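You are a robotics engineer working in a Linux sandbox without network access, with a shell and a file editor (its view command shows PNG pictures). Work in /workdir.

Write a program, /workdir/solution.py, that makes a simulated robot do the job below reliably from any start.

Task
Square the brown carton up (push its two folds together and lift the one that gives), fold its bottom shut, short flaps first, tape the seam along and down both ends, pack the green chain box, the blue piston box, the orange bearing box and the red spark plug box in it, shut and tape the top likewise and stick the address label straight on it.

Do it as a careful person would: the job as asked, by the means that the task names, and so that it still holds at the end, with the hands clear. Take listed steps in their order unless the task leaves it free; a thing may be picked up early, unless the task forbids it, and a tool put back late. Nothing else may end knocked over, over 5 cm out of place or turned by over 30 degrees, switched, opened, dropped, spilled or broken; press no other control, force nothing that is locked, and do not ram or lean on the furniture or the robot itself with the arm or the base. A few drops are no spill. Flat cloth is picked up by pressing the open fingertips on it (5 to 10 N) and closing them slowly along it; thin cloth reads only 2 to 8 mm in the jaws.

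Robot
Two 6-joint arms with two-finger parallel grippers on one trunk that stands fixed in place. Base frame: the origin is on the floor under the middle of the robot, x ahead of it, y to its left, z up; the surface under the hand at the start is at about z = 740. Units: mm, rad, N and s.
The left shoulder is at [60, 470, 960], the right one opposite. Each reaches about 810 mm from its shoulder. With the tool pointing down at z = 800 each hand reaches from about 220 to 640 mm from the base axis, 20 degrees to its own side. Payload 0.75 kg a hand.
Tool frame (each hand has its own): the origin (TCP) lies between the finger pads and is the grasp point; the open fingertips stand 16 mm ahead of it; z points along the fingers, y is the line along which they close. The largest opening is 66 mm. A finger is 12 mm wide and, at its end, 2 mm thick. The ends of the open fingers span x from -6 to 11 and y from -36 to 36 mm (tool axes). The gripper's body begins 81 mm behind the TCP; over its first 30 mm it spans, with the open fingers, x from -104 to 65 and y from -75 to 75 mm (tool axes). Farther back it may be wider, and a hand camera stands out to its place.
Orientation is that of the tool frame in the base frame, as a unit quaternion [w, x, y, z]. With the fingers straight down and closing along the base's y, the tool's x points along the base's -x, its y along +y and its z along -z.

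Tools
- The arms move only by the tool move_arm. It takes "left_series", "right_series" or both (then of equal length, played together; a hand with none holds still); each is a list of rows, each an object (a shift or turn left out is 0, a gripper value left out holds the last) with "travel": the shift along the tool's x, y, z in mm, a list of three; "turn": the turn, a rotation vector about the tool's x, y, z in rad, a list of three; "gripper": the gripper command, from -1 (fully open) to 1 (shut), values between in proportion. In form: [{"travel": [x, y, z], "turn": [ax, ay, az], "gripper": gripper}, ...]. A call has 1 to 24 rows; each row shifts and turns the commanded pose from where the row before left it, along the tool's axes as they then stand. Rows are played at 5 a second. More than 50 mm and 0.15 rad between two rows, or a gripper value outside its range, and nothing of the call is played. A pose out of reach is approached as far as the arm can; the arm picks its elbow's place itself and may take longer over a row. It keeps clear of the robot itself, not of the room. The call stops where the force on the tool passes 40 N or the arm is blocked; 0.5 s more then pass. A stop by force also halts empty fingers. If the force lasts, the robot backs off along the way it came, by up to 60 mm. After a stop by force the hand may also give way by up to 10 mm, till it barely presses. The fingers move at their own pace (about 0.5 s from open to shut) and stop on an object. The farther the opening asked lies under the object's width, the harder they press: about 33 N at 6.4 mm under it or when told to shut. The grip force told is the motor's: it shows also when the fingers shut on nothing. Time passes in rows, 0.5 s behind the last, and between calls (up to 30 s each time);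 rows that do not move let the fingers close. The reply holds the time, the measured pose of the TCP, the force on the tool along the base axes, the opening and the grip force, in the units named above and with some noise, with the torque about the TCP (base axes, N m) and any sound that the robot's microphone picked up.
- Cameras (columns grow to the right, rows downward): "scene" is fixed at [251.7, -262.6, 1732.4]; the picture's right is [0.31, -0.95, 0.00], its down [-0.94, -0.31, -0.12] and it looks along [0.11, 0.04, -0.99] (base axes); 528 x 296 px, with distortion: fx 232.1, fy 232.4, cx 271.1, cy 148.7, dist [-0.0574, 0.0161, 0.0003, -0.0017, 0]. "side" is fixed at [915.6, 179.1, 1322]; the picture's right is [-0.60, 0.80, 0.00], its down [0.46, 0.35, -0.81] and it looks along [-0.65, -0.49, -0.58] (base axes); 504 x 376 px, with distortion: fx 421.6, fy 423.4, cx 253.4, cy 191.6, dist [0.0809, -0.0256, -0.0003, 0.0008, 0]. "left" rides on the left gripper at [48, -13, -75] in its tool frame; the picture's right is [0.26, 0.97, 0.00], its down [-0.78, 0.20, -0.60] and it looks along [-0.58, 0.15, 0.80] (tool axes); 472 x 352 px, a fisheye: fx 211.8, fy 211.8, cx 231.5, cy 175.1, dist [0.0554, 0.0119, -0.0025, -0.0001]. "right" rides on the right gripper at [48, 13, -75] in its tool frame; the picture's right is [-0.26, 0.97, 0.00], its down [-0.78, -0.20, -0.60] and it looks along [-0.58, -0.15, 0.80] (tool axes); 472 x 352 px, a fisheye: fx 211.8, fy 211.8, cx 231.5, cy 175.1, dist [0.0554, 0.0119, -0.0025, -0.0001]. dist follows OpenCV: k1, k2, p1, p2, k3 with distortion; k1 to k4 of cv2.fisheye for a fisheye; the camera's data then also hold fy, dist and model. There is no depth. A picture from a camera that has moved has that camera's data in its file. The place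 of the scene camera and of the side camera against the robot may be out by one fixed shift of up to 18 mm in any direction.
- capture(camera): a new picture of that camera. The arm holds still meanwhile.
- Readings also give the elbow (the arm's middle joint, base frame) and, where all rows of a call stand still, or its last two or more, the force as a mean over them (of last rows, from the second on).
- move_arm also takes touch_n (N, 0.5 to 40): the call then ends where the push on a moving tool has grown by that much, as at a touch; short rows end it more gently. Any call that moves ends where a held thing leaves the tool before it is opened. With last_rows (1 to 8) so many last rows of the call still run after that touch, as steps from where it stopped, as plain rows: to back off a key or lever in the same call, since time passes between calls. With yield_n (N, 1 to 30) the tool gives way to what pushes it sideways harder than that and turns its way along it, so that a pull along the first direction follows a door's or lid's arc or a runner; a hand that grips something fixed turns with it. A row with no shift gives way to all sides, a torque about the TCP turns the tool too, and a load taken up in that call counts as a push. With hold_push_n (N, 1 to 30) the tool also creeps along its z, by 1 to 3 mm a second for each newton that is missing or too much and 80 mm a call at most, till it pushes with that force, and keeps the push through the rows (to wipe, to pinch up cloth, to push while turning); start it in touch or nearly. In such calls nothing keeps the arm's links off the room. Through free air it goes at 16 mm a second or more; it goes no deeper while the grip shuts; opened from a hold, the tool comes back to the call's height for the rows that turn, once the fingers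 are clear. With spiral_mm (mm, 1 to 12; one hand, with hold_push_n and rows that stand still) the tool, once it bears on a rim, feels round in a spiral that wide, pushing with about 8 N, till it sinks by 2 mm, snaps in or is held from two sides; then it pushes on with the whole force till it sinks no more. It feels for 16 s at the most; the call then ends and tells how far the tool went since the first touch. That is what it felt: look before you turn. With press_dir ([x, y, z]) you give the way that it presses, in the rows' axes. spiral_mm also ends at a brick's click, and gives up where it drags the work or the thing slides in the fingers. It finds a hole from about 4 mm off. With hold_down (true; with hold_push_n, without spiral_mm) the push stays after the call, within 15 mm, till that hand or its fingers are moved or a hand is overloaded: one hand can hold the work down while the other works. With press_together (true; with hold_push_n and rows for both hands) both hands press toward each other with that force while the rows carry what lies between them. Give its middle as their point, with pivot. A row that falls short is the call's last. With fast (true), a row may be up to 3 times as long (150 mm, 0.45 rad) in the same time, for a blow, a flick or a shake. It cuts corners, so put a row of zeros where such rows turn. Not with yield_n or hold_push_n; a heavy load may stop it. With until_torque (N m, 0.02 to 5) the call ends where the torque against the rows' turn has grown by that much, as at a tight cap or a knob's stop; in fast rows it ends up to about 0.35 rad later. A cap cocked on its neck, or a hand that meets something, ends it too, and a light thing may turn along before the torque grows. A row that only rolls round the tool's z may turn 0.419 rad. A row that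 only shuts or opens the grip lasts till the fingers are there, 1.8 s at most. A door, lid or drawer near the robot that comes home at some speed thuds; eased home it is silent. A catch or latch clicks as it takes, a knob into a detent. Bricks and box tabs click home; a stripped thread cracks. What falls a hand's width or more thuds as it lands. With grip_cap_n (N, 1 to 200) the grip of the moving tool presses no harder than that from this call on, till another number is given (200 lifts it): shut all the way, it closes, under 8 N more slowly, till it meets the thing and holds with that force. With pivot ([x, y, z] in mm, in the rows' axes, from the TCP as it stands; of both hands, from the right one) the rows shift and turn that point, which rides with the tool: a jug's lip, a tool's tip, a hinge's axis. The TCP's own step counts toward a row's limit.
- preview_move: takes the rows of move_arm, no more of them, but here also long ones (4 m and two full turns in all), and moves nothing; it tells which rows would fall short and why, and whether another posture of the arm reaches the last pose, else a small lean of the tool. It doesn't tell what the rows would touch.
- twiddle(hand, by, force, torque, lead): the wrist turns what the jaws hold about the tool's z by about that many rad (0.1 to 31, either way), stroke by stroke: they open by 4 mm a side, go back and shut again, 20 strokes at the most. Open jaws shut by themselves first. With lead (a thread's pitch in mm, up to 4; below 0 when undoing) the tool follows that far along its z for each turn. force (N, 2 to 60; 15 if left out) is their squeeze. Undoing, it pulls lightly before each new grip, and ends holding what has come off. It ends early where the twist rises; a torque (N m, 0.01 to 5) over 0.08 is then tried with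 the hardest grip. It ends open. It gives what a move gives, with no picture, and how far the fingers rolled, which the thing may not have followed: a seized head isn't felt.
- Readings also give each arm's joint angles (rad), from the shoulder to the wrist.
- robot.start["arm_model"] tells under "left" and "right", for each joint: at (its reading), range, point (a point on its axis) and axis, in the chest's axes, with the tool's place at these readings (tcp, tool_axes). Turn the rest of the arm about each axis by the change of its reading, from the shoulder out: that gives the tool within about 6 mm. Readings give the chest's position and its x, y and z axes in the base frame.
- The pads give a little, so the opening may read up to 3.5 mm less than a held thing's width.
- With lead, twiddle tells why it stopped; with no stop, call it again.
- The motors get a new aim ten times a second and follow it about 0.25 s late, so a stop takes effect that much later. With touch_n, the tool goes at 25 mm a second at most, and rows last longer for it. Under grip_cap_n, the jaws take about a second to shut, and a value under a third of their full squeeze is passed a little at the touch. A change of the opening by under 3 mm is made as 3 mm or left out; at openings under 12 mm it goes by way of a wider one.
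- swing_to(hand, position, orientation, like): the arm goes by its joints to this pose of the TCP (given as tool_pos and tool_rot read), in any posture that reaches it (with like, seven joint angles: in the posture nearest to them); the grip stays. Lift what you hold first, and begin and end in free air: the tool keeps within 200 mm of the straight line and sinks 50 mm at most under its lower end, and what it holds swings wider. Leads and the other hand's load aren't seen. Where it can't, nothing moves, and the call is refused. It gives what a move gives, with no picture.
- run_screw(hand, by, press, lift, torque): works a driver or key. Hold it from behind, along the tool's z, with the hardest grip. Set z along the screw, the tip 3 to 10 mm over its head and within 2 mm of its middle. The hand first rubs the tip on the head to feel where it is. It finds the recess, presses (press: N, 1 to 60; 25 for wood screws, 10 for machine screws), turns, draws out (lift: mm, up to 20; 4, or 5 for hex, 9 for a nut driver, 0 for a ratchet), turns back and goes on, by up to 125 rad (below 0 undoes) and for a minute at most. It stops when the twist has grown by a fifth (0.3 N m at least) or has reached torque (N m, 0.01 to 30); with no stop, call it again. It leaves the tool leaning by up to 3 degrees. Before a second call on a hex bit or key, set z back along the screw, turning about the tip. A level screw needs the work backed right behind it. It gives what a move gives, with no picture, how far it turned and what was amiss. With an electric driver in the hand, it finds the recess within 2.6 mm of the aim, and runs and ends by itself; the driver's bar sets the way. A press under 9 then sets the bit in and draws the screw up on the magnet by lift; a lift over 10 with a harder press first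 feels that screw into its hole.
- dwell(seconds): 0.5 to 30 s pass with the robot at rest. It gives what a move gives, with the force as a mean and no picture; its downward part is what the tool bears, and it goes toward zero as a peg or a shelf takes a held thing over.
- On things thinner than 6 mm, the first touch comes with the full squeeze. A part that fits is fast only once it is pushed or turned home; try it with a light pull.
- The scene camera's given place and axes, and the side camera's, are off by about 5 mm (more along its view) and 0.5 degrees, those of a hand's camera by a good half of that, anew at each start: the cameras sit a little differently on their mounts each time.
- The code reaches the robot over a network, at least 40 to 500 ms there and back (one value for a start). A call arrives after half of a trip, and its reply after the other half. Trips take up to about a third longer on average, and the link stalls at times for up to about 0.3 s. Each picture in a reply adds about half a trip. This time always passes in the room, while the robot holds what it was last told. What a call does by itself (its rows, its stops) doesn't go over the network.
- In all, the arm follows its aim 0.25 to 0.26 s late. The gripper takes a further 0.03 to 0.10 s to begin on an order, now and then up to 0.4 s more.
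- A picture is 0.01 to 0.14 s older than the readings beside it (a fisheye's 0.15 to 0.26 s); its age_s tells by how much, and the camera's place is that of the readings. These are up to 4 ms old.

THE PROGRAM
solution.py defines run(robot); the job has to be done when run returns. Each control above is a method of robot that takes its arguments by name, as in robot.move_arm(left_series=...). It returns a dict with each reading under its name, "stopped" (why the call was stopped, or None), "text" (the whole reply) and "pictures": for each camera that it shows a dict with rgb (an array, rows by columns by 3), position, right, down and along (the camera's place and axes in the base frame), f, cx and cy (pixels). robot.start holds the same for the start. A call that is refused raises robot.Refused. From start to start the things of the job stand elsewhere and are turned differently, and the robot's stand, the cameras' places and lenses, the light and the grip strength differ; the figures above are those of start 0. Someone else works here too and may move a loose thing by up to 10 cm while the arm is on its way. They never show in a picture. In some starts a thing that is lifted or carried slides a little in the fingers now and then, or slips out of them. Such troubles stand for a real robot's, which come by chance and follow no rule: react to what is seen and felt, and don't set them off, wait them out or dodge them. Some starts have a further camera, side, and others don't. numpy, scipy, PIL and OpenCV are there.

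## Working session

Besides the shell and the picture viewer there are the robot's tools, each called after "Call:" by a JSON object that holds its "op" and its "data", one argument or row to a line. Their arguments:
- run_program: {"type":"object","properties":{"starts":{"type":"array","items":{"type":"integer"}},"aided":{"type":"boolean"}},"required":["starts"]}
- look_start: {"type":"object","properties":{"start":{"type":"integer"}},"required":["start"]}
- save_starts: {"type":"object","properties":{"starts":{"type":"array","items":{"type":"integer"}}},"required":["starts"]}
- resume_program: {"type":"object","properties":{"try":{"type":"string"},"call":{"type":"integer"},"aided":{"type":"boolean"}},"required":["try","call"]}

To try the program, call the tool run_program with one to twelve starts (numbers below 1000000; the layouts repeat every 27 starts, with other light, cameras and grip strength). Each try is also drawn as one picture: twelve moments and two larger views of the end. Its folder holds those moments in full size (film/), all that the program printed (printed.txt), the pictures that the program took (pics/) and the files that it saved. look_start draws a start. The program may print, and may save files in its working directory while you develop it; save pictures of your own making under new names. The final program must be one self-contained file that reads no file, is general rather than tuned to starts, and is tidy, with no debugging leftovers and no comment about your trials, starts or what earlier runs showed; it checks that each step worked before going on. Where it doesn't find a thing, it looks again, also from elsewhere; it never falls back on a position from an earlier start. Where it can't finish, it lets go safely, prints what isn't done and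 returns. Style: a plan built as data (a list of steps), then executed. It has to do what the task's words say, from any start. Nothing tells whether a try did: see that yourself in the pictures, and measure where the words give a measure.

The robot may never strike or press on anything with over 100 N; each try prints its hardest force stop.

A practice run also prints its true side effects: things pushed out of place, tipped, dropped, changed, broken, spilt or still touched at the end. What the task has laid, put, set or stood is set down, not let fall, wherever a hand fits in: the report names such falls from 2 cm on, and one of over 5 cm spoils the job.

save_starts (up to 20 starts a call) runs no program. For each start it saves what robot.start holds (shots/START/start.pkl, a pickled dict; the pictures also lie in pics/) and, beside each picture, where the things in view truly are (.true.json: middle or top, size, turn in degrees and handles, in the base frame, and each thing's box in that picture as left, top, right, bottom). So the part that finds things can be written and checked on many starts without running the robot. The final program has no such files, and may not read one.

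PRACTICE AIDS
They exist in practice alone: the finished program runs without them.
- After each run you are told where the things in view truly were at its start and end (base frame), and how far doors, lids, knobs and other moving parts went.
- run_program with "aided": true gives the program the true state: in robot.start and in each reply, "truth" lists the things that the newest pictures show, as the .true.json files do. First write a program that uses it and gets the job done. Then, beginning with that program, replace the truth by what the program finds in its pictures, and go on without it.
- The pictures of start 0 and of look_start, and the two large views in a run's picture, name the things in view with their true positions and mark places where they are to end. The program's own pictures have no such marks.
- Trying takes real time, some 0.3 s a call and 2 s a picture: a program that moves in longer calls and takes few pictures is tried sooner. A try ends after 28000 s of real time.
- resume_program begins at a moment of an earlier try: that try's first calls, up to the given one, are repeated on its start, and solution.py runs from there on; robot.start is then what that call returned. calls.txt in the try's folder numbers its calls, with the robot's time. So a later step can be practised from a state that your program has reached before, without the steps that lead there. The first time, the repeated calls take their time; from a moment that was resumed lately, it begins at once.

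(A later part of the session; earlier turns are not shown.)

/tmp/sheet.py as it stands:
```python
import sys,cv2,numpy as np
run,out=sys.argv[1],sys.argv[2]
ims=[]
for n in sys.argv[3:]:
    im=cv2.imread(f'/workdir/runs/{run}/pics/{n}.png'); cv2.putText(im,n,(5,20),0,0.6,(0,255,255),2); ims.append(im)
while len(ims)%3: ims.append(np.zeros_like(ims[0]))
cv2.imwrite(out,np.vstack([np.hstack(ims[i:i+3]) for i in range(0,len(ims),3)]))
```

```bash
cd /workdir && sed -n '/^class Bench/,$p' dev/src/6_room.py
```

```text
class Bench:
    """The robot, and what it knows of the things on the table."""

    def __init__(self, robot):
        self.rig = Rig(robot)
        self.left, self.right = self.arms = self.rig.arms
        self.move, self.slide, self.grip = self.rig.move, self.rig.slide, self.rig.grip
        self.gun, self.label, self.flat, self.leaflet = tape_gun(), address_label(), flat_carton(), poster()
        self.boxes = {name: small_box(name, *size) for name, size in BOXES.items()}
        self.loose = [self.gun, self.label, self.flat, *self.boxes.values()]
        self.carton = self.edge = self.spots = self.station = self.gun_place = None
        self.coming = None  # the carton as the present step is to leave it
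        self.held = {}
        self.fallen = None  # a box that may have come to stand on its edge
        self.retry = 0  # how often the present step has failed before

    def things(self, *but):
        """The solids of the things that lie on the table."""
        things = [t for t in (*self.loose, self.leaflet) if t.pose is not None and t not in (*but, *self.held.values())]
        return [part for thing in things for part in thing.solids()]

    def solids(self, *but):
        carton = self.carton.solids() if self.carton and self.carton not in but else []
        return FIXTURES + self.things(*but) + carton

    def travel(self, poses, opening=None):
        """Brings the tools to these poses through free air."""
        goals = {arm: arm.solve(as_aims(T)[0].pose) for arm, T in poses.items()}
        if any(q is None for q in goals.values()):
            raise Trouble("a pose is out of reach")
        grips = {arm: opening for arm in poses if opening is not None and arm not in self.held}
        for arm in grips:
            arm.opening = opening
        for arm, other in (self.arms, self.arms[::-1]):
            if other not in goals and other not in self.busy and clearance(
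                    arm.balls(goals[arm]), other.balls(other.aim)) < 60:
                goals[other] = other.solve(self.resting(other))
        paths = passage(self.rig, goals, self.solids())
        if paths is None:
            raise Trouble("there is no free way for the arm")
        self.rig.play(paths, grips)
        for arm in paths:
            far, turn = apart(arm.at, arm.goal)
            if arm.lost or far > 15 or turn > 0.035:
                self.rig.anchor(arm)
            elif not arm.load.weight:
                arm.learn()

    @property
    def busy(self):
        """The arms that hold something, or press on something."""
        return [arm for arm in self.arms if arm in self.held or arm.push.any()]

    def resting(self, arm):
        return overlook(320, -330 * arm.side, 1040, 0, 0)

    def rest(self, *arms):
        self.travel({arm: self.resting(arm) for arm in arms}, OPEN)

    def observe(self, point, arms, distance=170, toward=None):
        """Pictures of a point, one from each of these hands."""
        poses, solids = {}, self.solids()
        for arm in arms:
            other = self.rig.other(arm)
            busy = other in poses or other in self.busy
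            beside = other.balls(other.solve(poses[other]) if other in poses else other.aim)

            def rate(T):
                room = min(ease(arm, T, solids, OPEN), gaps(arm.balls(arm.solve(T), OPEN), solids).min() - 15)
                return min(room, clearance(arm.balls(arm.solve(T), OPEN), beside) - 25) if busy else room
            options = (T for far in (0, 70, 150) for T in viewpoints(arm, point, distance + far, toward))
            poses[arm] = best(options, rate, what="look")
        self.travel(poses, OPEN)
        return [self.rig.look(arm) for arm in arms]

    def sweep(self, rise=0):
        """Pictures of the whole table."""
        views = []
        for pair in SURVEY:
            self.travel({arm: shift(overlook(*entry), rise * Z) for arm, entry in zip(self.arms, pair)}, OPEN)
            views += [self.rig.look(arm) for arm in self.arms]
        return views

    def taken(self, thing):
        """The solids of the other things, where this one cannot be."""
        return self.solids(thing, self.flat)[len(FIXTURES):]

    def look_round(self, point):
        """Pictures of a point from two sides."""
        arm = min(self.arms, key=lambda a: norm(a.shoulder - point))
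        home = bearing(arm.shoulder - point)
        return [view for turn in (-50, 50) for view in self.observe(point, [arm], 230, home + turn)]

    def search(self, thing):
        """Finds a thing that is not where it was: near there, else all over the table."""
        if not thing.find(self.look_round(thing.place), 170, self.taken(thing)):
            if not thing.find(self.sweep(40), taken=self.taken(thing)):
                raise Trouble("the %s is not to be seen" % thing.name)

    def confirm(self, thing, views):
        """Finds a thing and the boxes round it anew in fresh pictures; tells whether they lie where they did."""
        places = {t: t.place for t in self.loose if t not in self.held.values() and (
            t is thing or t.name in self.boxes and norm(t.place - thing.place) < 150)}
        for box in places:
            if box is not thing:
                box.find(views, 70, self.taken(box))
        if not thing.find(views, 15, self.taken(thing)):
            self.search(thing)
            return False
        return all(norm(t.place - place) < 12 for t, place in places.items())

    def locate(self, *guesses):
        """Looks at the carton, and fits its place and shape to the pictures. The first guess is the likeliest."""
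        self.carton = guesses[0]
        for distance in (205, 280, 205):
            middle = np.mean([hinge[:3, 3] for hinge in self.carton.hinges()], 0)
            views = self.observe(middle + 12 * Z, self.arms[::-1], distance)
            placing = self.carton.pose @ inverse(guesses[0].pose)
            fit = likeliest(views, [replace(guess, pose=placing @ guess.pose) for guess in guesses])
            if fit.clarity > CLEAR:
                near, self.carton = apart(fit.carton.pose, self.carton.pose)[0] < 45, fit.carton
                if near:
                    return views
        raise Trouble("the carton is not to be seen as it should be")

    def check_carton(self, arm):
        """Glances at the carton from where the hand is, and looks for it anew if it is not in its place."""
        fit = settled([self.rig.look(arm)], self.carton)
        print('   glance %.3f'%fit.clarity,apart(fit.carton.pose,self.carton.pose))
        if fit.clarity < CLEAR * 0.7:
            self.locate(self.carton)
```

```bash
cd /workdir && python /tmp/sheet.py 096_start216 /tmp/a.png 460_left 464_left 470_left 480_left 485_left 487_left 524_left 537_left 545_left; python /tmp/sheet.py 096_start221 /tmp/b.png 447_left 475_right 479_right 481_right 483_right 485_right 487_right 489_right 491_right; sed -n '345,400p' runs/096_start221/calls.txt | head -0; awk '{printf "%s:%.1f:%s ", $1,$2,substr($4,1,1)}' runs/096_start221/calls.txt | tr ' ' '\n' | sed -n '385,440p' | tr '\n' ' '
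```

```text
385:944.8:m 386:946.7:m 387:946.8:c 388:948.2:m 389:948.4:c 390:952.3:m 391:954.1:m 392:956.8:m 393:957.0:c 394:958.6:m 395:959.8:m 396:960.0:c 397:962.7:m 398:962.8:c 399:965.2:m 400:965.3:c 401:967.5:m 402:967.6:c 403:969.3:m 404:971.0:m 405:976.5:m 406:977.5:m 407:980.6:m 408:985.5:m 409:990.5:m 410:992.2:m 411:994.1:m 412:995.7:m 413:997.4:m 414:1001.0:m 415:1004.3:m 416:1006.1:m 417:1010.3:m 418:1015.8:m 419:1018.9:m 420:1020.0:m 421:1020.9:m 422:1022.2:m 423:1024.0:m 424:1025.9:m 425:1030.6:m 426:1031.4:s 427:1034.7:m 428:1034.9:c 429:1035.1:c 430:1041.6:m 431:1042.9:m 432:1043.1:c 433:1047.0:m 434:1047.2:c 435:1051.4:m 436:1051.5:c 437:1054.5:m 438:1054.7:c 439:1058.7:m 440:1058.8:c 
```

View /tmp/a.png

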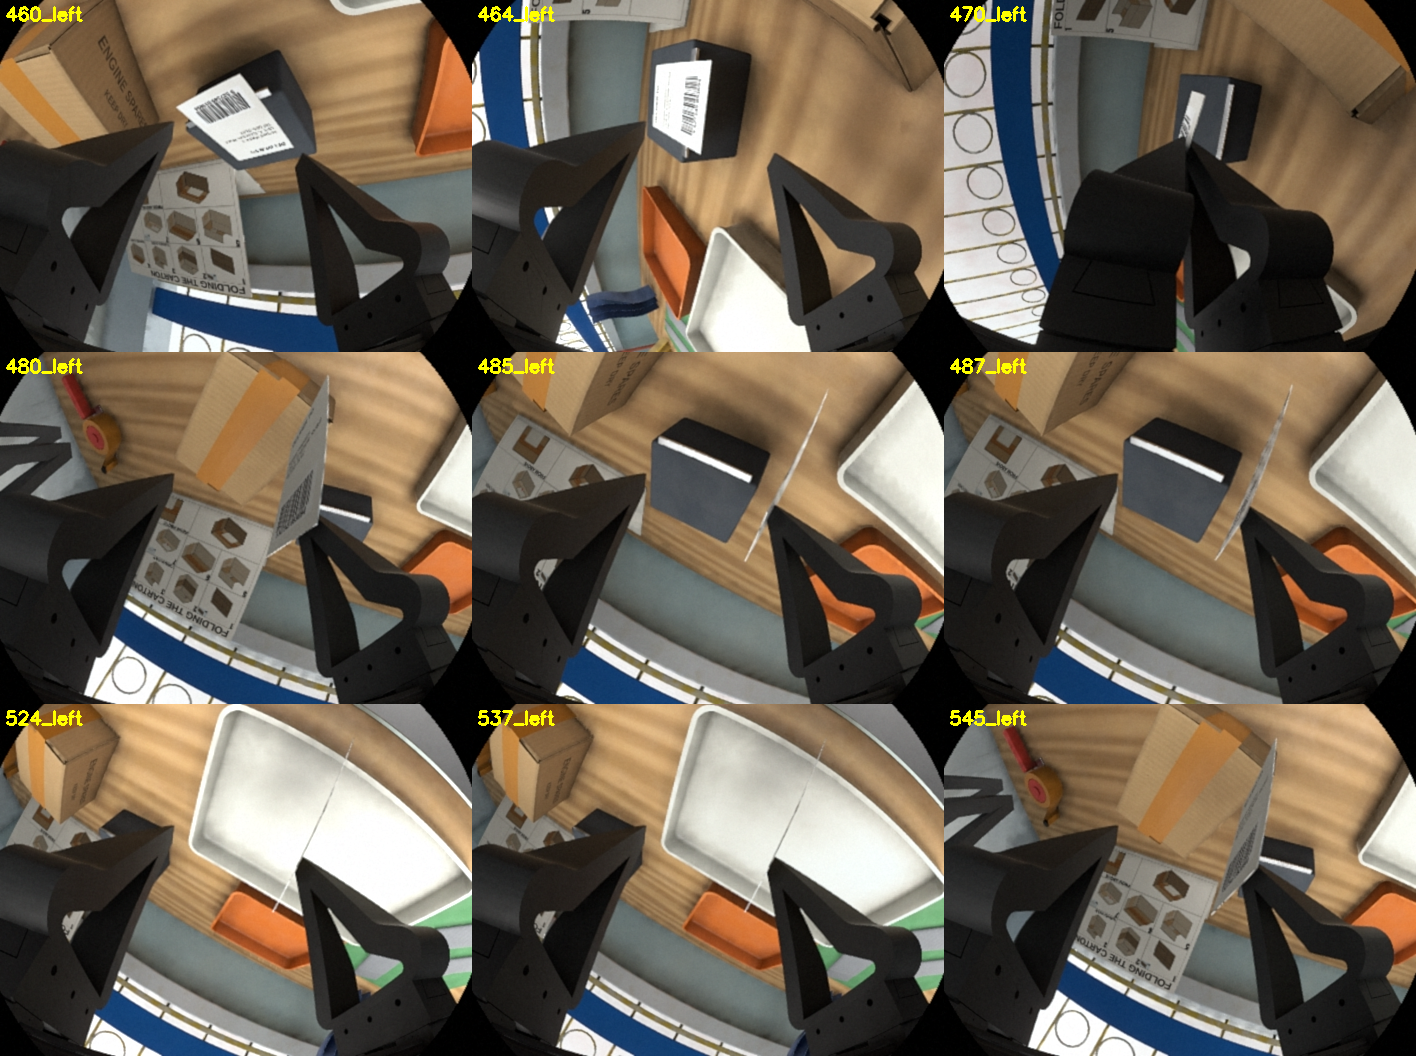

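View /tmp/b.png

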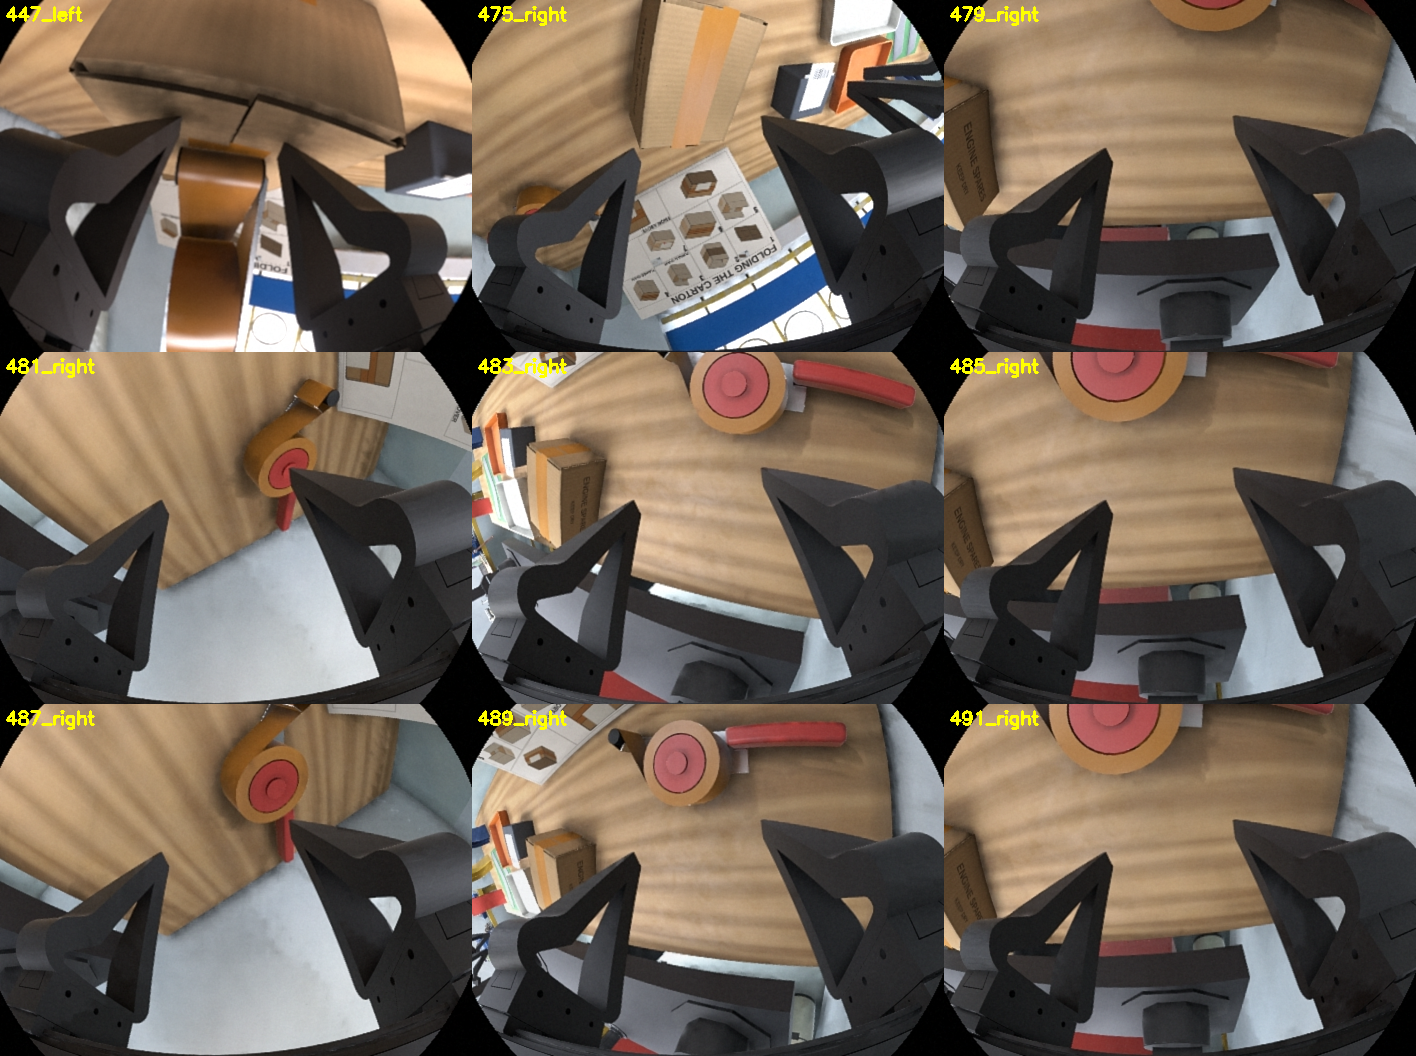

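```bash
cd /workdir && python /tmp/sheet.py 096_start217 /tmp/a.png 264_right 266_left 277_right 286_right 289_right 292_right 296_right 300_right 302_right;  python /tmp/sheet.py 096_start214 /tmp/b.png 278_right 280_left 290_right 298_right 303_right 311_right; cat dev/off.py | head -50; sed -n '/^def ease/,/^def routes/p' dev/src/6_room.py | head -50; grep -n -A6 "^def tip\|^def leaning\|^def on_table" dev/src/*.py | cut -d- -f3- | head -40
```

```text
"""offline helpers: rebuild views from a dump"""
import glob,sys,time,util
exec(''.join(open(f).read() for f in sorted(glob.glob('/workdir/dev/src/*.py'))))
np.set_printoptions(suppress=True,precision=1,linewidth=200)
def replay(run,sel=None):
    d=util.dump(run); A={h:Arm(h,d['start']) for h in ('left','right')}; V=[]; tr=util.truth(int(run.split('start')[1])%27)
    for p in d['pics']:
        if p['cam'] in A and (sel is None or len(V)<sel):
            tr.update(p['truth'])
            for h in A: A[h].reading=p['q'][h]
            V.append(View(p['pic'],A[p['cam']],A['left' if p['cam']=='right' else 'right']))
            V[-1].rgb=p['pic']['rgb']
    return list(A.values()),V,tr
def composite(V,z,step=1.5,x=(150,850),y=(-700,450)):
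    g=level_grid(x,y,z,step); S=0;W=1e-6
    for v in V:
        px=v.project(g); w=v.shows(px)*(300/norm(g-v.pose[:3,3]))**6; S=S+sample(v.rgb.astype(np.float32),px)*w[...,None]; W=W+w
    return (S/W[...,None]).astype(np.uint8)[::-1,::-1].copy()
import re
def bench_of(run,step=None):
    """Bench as it was at the end (or after a step) of a run, and its views"""
    import pickle
    H=open('/workdir/dev/harness.py').read(); exec(H[H.index('def _enc'):H.index('def key_of')],globals())
    run=run if run.startswith('/') else '/workdir/runs/'+run
    d=util.dump(run)
    class R: start=d['start']; Refused=Exception
    b=Bench(R); st=d['state']
    if step: st=[s for s in pickle.load(open(run+'/snaps.pkl','rb'))['snaps'] if step in s['done']][0]['state']
    restore(b,st); b.d=d
    def view(n):
        p=[p for p in d['pics'] if p['n']==n][0]; keep=[(a.reading,a.opening) for a in b.arms]
        for a in b.arms: a.reading=p['q'][a.name]; a.opening=p['w'][a.name]
        a=getattr(b,p['cam']); v=View(p['pic'],a,b.rig.other(a)); v.rgb=p['pic']['rgb']; v.truth=p['truth']
        for a,k in zip(b.arms,keep): a.reading,a.opening=k
        return v
    b.view=view
    return b
def draw(v,solids,col=(0,255,0),img=None,lines=None):
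    img=v.rgb.copy() if img is None else img
    P=(lines or edges(solids,4))[0]; P=P[~hidden(P,v.eye,solids)]
    for x,y in v.project(P):
        if 0<=x<img.shape[1] and 0<=y<img.shape[0]: img[int(y+.5)%img.shape[0],int(x+.5)%img.shape[1]]=col
    return img
def ease(arm, way, solids, opening=None, load=None):
    """The least room that an arm has to spare along a way, in mm. The fingers may touch things."""
    least, last = 99.0, None
    for aim in as_aims(way):
        q = arm.solve(aim.pose)
        if q is None or (last is not None and np.abs(q - last).max() > 1.7):
            return -99.0
        reserve = REACH - norm(back(aim.pose, HAND)[:3, 3] - arm.shoulder)
        strain = np.abs(arm.yielding(q, 0, aim.push)[2, 0]) if aim.push.any() else 0
        balls = arm.balls(q, opening, load)
        room = min(gaps(balls[TIPS:], solids).min(), gaps(balls, [STAND]).min() - 10)
        least, last = min(least, reserve, 150 * arm.slack(q), room, 1000 * (0.145 - strain)), q
        if least < -20:
            break
    return least


def best(options, rate, enough=12, what="move"):
    """The first option that is rated high enough, else the best one, if that will do at all."""
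    rated = []
    for option in options:
        rated.append((rate(option), option))
        if rated[-1][0] >= enough:
            return option
    rating, option = max(rated, key=lambda pair: pair[0], default=(-99, None))
    if rating < 0:
        raise Trouble("there is no room or reach to " + what)
    return option


def spaced(arm, corners):
    """Joint angles along a chain of straight legs, one for each row, slowing down at the end."""
    path = corners[:1]
    for a, b in zip(corners, corners[1:]):
        far, turn = apart(arm.forward(a), arm.forward(b))
        rows = int(max(np.abs(b - a).max() / 0.13, far / 38, turn / 0.125)) + 1
        path += [a + (b - a) * k for k in np.arange(1, rows + 1) / rows]
    return path[:-1] + [path[-2] + (path[-1] - path[-2]) * k for k in (0.6, 0.9, 1)]


def routes(arm, q, solids):
dev/src/1_geometry.py:130:def leaning(toward, tilt):
    """Where the fingers point when the hand leans from the vertical toward a level direction."""
    return -toward * sin(tilt) - Z * cos(tilt)


dev/src/1_geometry.py:135:def tip(point, z, x=None, y=None):
    """The tool pose that has the fingertips at a point."""
    R = axes(z, x, y)
    return pose(np.asarray(point, float) - 16 * R[:, 2], R)


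def solid(T, low, high):

dev/src/5_carton.py:75:def on_table(x, y, turn):
    return pose((x, y, TABLE), rz(turn))


def lying(flat, shear):
    """The carton on its side, opened from the flat one's pose to this angle."""
    middle = (SHORT / 2 * cos(shear), FLAP + WALL / 2, 2 + SHORT / 2 * sin(shear))
```

View /tmp/a.png

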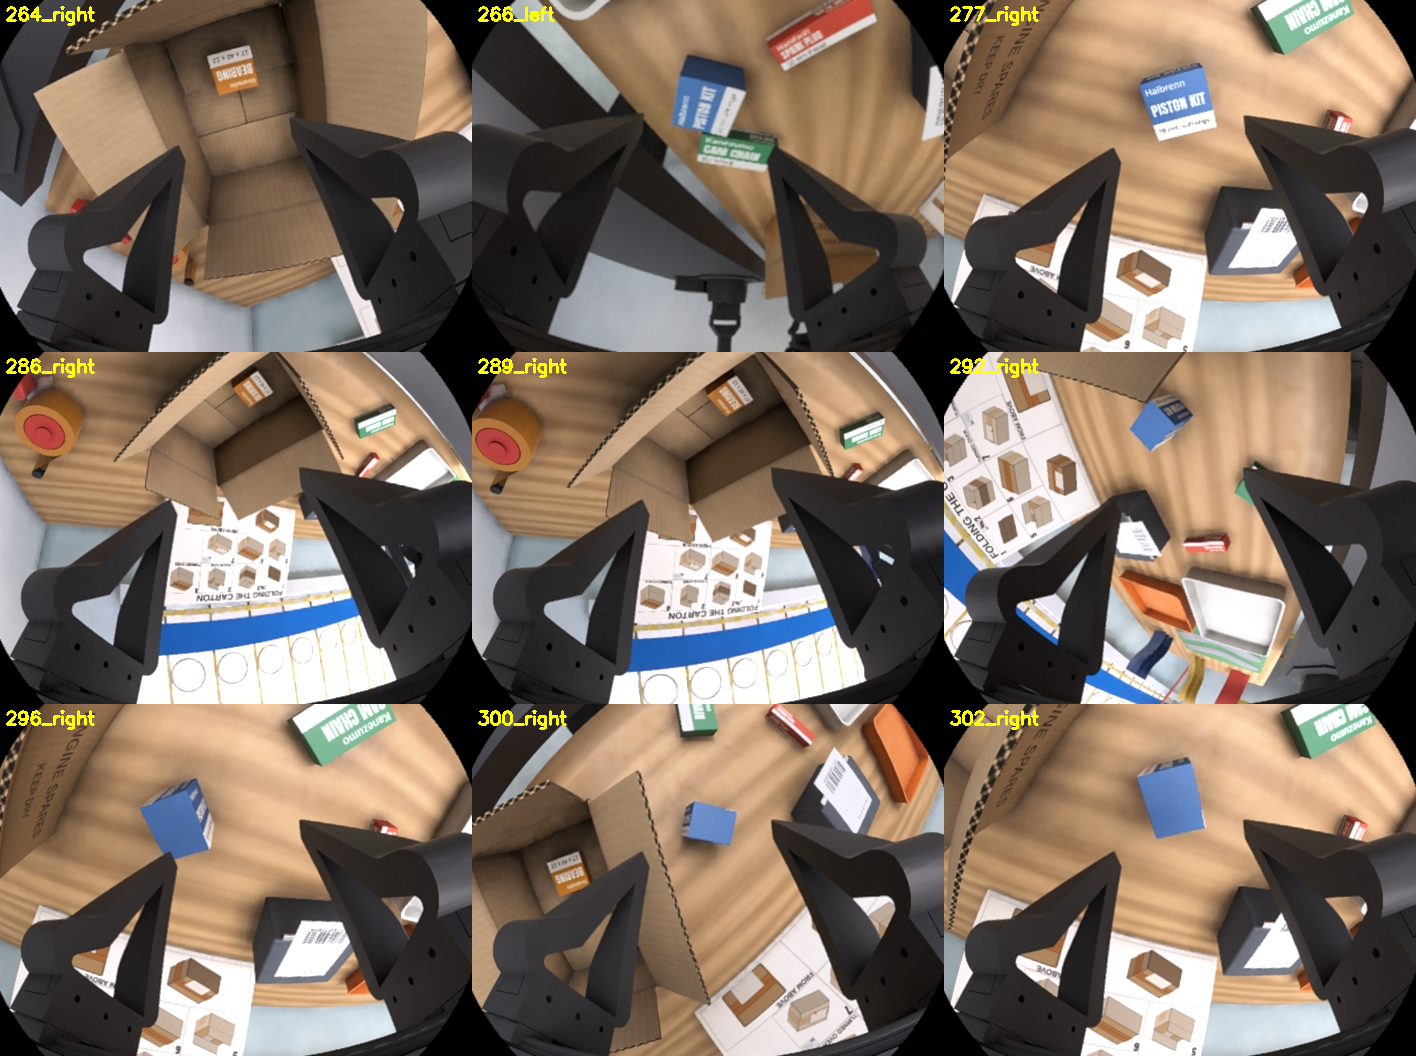

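View /tmp/b.png

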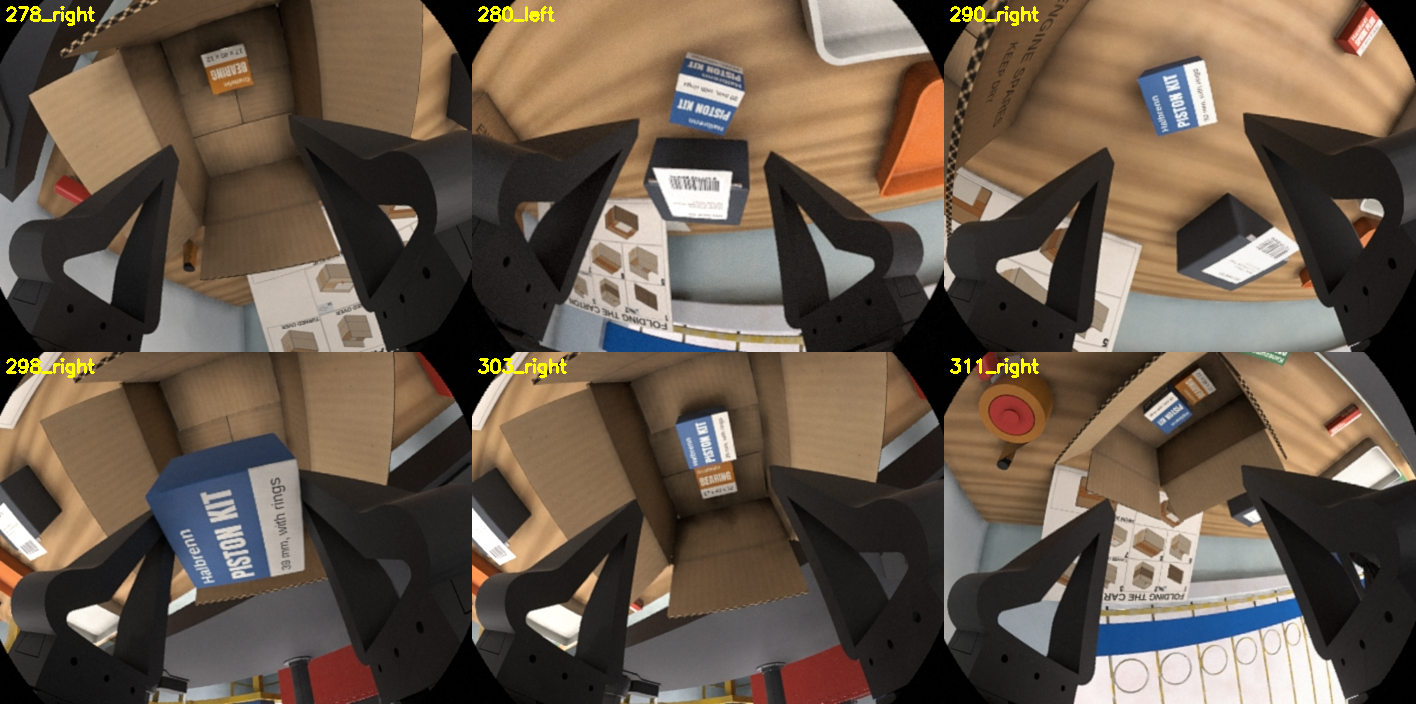

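```bash
cd /workdir && sed -n '/^def first_stand/,/^# ---/p' dev/src/7_steps.py | head -26; sed -n '/^def station_at/,/^def approach/p' dev/src/7_steps.py; sed -n '/^class View/,/    def project/p' dev/src/3_view.py; sed -n '/^def spot/,/^class\|^def [a-r,t-z]/p' dev/src/3_view.py | head -42; sed -n '/^class Outline/,$p' dev/src/3_view.py | head -75
```

```text
def first_stand(bench):
    """Where the carton is stood up: the frame at the left end of its front wall."""
    return on_table(bench.station[0, 3] - 60, bench.station[1, 3] + 65, -90)


def clear_station(bench):
    """Moves boxes aside that lie where the carton is to be squared up or to stand."""
    zones = [solid(bench.station, (-LONG / 2, -SHORT / 2, -50), (LONG / 2, SHORT / 2, 99)),
             solid(first_stand(bench), (0, 0, -50), (310, SHORT, 99))]

    def room(box, T):
        return gaps(filling(box.solids(T), 8), zones).min()
    boxes = list(bench.boxes.values())
    in_way = [box for box in boxes if room(box, box.pose) < 12]
    others = [box for box in boxes if box not in in_way]
    course = drag_course(bench, in_way, others)
    in_way += [box for box in others if obstructs(bench, course[-1], box)]
    zones += [bench.flat.solids(T)[0] for T in course]
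    for box in sorted(in_way, key=lambda box: -box.place[1]):
        relay(bench, box, box.place + 60 * Y - 30 * X,
              lambda T: room(box, T) > 20 and not obstructs(bench, course[-1], box, T))


# ---------------------------------------------------------------- steps: squaring the carton up
def station_at(edge):
    """Where the carton is to stand so that both arms reach it, if the table's front edge lies so far off."""
    beyond = max(0, edge - 292)
    return on_table(385 + beyond, -110 + 0.35 * beyond, 150 - 0.14 * beyond)


def survey(bench):
    """Calibrates both arms on pictures of the table, and finds everything on it."""
    views = bench.sweep()
    for arm in bench.arms:
        learn_camera(arm, views)
    calibration = Calibration(bench.arms, views)
    calibration.refine((12, 6, 3, 1.5))
    for thing in bench.loose:
        thing.find(views, taken=bench.taken(thing))
    calibration.refine((3, 2, 1.5, 1), [thing.solids()[0] for thing in bench.loose[1:] if thing.pose is not None])
    for arm in bench.arms:
        arm.aim = arm.reading + arm.zero
    bench.edge = table_edge(views)
    bench.spots = table_spots(views, bench.edge)
    if not bench.leaflet.find(views):
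        bench.leaflet.pose = on_table(bench.edge + 390, -140, 0)
    lost = [t for t in bench.loose if t.pose is None or not t.find(views, 15, bench.taken(t))]
    if lost:
        views = bench.sweep(50)
        for thing in lost:
            require(thing.find(views, taken=bench.taken(thing)), "the %s is not to be seen" % thing.name)
    bench.station = station_at(bench.edge)


def approach(bench, arm, thing, hold, distance):
class View:
    """A picture from a hand's fisheye camera. Its pose follows the arm's calibration."""

    def __init__(self, picture, arm, other):
        self.arm, self.reading = arm, arm.reading
        self.focal = np.array([picture["f"], picture["fy"]])
        self.centre = np.array([picture["cx"], picture["cy"]])
        self.lens = np.array(picture["dist"])
        logs = np.log(cv2.GaussianBlur(np.asarray(picture["rgb"], np.float32), (0, 0), 0.7) + 8)
        self.tones = np.dstack([logs[..., 0] - logs[..., 1], logs[..., 2] - logs[..., 1], logs.mean(2)])
        self.hiding = np.vstack([other.balls(other.reading + other.zero), moved(arm.at, arm.load.balls)])
        self.known = {}
        self.update()

    def update(self):
        """Works out the camera's pose, and which pixels show the room rather than the robot."""
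        self.pose = self.arm.forward(self.reading + self.arm.zero) @ self.arm.mount
        self.eye = self.pose[:3, 3]
        free = np.pad(~self.arm.blind[3:-3, 3:-3], 3).astype(np.uint8)
        for ball in self.hiding:
            radius = (ball[3] + 6) / norm(ball[:3] - self.eye) * self.focal[0]
            cv2.circle(free, tuple(int(c) for c in self.project(ball[:3]).clip(-999, 999)), int(radius), 0, -1)
        self.free = free * np.uint8(255)

    def looks(self, kind):
            channels = [np.ascontiguousarray(c) for c in np.moveaxis(self.tones - self.arm.table_tones, 2, 0)]
            self.known[kind] = LOOKS[kind](*channels).astype(np.float32)
        return self.known[kind]

    def ridges(self, kind, blur):
        """How much more edge there is at each pixel than round it: the xx, xy and yy parts of that tensor."""
        if (kind, blur) not in self.known:
            image, free = self.looks(kind), np.dstack([self.free == 255] * 3).astype(np.float32)
            x, y = (np.atleast_3d(cv2.Sobel(image, -1, *order)) / 8 for order in ((1, 0), (0, 1)))
            tensor = np.dstack([(x * x).sum(2), 2 * (x * y).sum(2), (y * y).sum(2)])
            tensor *= free / (tensor[..., :1] + tensor[..., 2:] + FAINT ** 2)
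            near, wide = (cv2.GaussianBlur(tensor, (0, 0), s) / (cv2.GaussianBlur(free, (0, 0), s) + 1e-3)
                          for s in (blur, 3 * blur + 1))
            self.known[kind, blur] = (near - wide) * free
        return self.known[kind, blur]

    def shows(self, pixels):
        return sample(self.free, pixels) == 255

    def project(self, points):
def spot(views, zones, height, x, y, turns, step=2.5, taken=()):
    """Where a pattern fits best, and how well. A zone is (kind, weight, x range, y range); the first kind must show."""
    size = int(max(np.hypot(np.abs(xs).max(), np.abs(ys).max()) for _, _, xs, ys in zones) / step) + 1
    border = np.array([-size, size]) * step
    grid = level_grid(x + border, y + border, TABLE + height, step)
    maps = from_above(views, [zone[0] for zone in zones], grid)
    grid = grid[size:-size, size:-size]
    barred = gaps(np.dstack([grid - max(0, height - 16) * Z, np.zeros(grid.shape[:2])]), taken) < 5
    offsets = level_grid(border + [0, step / 2], border + [0, step / 2], 0, step)
    best = -np.inf, None
    for turn in turns:
        local, kernels = offsets @ rz(turn), dict.fromkeys(maps, 0)
        for kind, weight, *ranges in zones:
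            inside = np.prod([ramp(np.minimum(local[..., i] - low, high - local[..., i]), -step / 2, step / 2)
                              for i, (low, high) in enumerate(ranges)], 0)
            kernels[kind] = kernels[kind] + weight * inside / inside.sum()
        fits = [cv2.filter2D(maps[kind], -1, kernel.astype(np.float32))[size:-size, size:-size]
                for kind, kernel in kernels.items()]
        score = sum(fits) - 9 * (barred | (fits[0] < 0.1))
        if score.max() > best[0]:
            best = score.max(), pose(grid.reshape(-1, 3)[score.argmax()] - height * Z, rz(turn))
    return best


def edges(solids, step=6):
class Outline:
    """The edges of something as the views should show them, to be tried at small shifts and turns."""

    def __init__(self, views, kind, lines, solids):
        self.kind, self.parts = kind, []
        points, directions = lines
        self.middle = points.mean(0)
        for view in views:
            pixels = view.project(points)
            seen = ~hidden(points, view.eye, solids)
            if (seen & view.shows(pixels)).any():
                x, y = (view.project(points[seen] + directions[seen]) - pixels[seen]).T
                weights = np.column_stack([y * y, -x * y, x * x]) / np.hypot(x, y)[:, None] ** 1.5
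                self.parts.append((view, points[seen], weights))
        self.length = sum(weights[view.shows(view.project(points)), ::2].sum() for view, points, weights in self.parts)

    def placings(self, trials):
        """The motions of trials, each a shift in x and y and a turn about the outline's middle."""
        T = np.tile(np.eye(4), (len(trials), 1, 1))
        T[:, :3, :3] = Rotation.from_rotvec(np.outer(np.radians(trials[:, 2]), Z)).as_matrix()
        T[:, :3, 3] = self.middle - T[:, :3, :3] @ self.middle + trials * [1, 1, 0]
        return T

    def support(self, placings, blur):
        """How much edge the pictures show along the outline, for each of the placings."""
        total, placings = np.zeros(len(placings)), np.array(placings, np.float32)
        for view, points, weights in self.parts:
            pixels = view.project(points @ placings[:, :3, :3].transpose(0, 2, 1) + placings[:, None, :3, 3])
            total += np.tensordot(sample(view.ridges(self.kind, blur), pixels), weights)
        return total

    def peaks(self, reach, turn, step=6):
        """The best few trials, well apart, on a coarse grid."""
        shifts, turns = (np.linspace(-far, far, 2 * int(np.ceil(far / by)) + 1)
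                         for far, by in ((reach, step), (turn, step / 1.5)))
        trials = np.array(list(product(shifts, shifts, turns)))
        scores = np.concatenate([self.support(self.placings(part), 0.58 * step)
                                 for part in np.array_split(trials, len(trials) // 300 + 1)])
        for _ in range(step // 2):
            peak = trials[scores.argmax()]
            scores[norm((trials - peak) * [1, 1, 1.5]) < 1.7 * step] = -np.inf
            yield peak

    def refined(self, trial):
        """The placing near a trial that has the most support, and that support."""
        pattern = np.array(list(product((-1, 0, 1), repeat=3))) * [1, 1, 0.6]
        for step, blur in ((3.5, 2.2), (2, 2.2), (1.5, 1.4), (1, 1.4), (0.5, 1.4)):
            placings = self.placings(trial + pattern * step)
            scores = self.support(placings, blur)
            trial = trial + pattern[scores.argmax()] * step
        return placings[scores.argmax()], scores.max()

    def fit(self, trials):
        return max(map(self.refined, trials), key=lambda fit: fit[1])


# ---------------------------------------------------------------- calibration

SPREAD = np.r_[np.radians([1.0, 0.8, 1.0, 2.5, 1.8, 2.5]), [2] * 3, [0.005] * 3]


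def landmarks(view):
    """Striking spots of a view as seen from above: their places on the table, rays and descriptors."""
    grid = level_grid((150, 850), (-700, 560), TABLE + 12, 1.5)
    pixels = view.project(grid)
    usable = view.shows(pixels) & (norm(grid - view.eye) < 560)
    grey = cv2.GaussianBlur(sample(view.tones, pixels)[..., 2], (0, 0), 0.5)
    grey = np.clip(grey * 110 - 360, 0, 255).astype(np.uint8)
    sift = cv2.SIFT_create(contrastThreshold=0.012, edgeThreshold=8)
    found = sift.detect(grey, cv2.erode(usable.astype(np.uint8), disc(4)))
    upright = {k.pt: cv2.KeyPoint(*k.pt, k.size, 0, k.response, k.octave) for k in found if k.size < 24}
    if len(upright) < 3:
        return None
    spots, descriptors = sift.compute(grey, list(upright.values()))
    places = sample(grid.astype(np.float32), np.array([k.pt for k in spots]))
```

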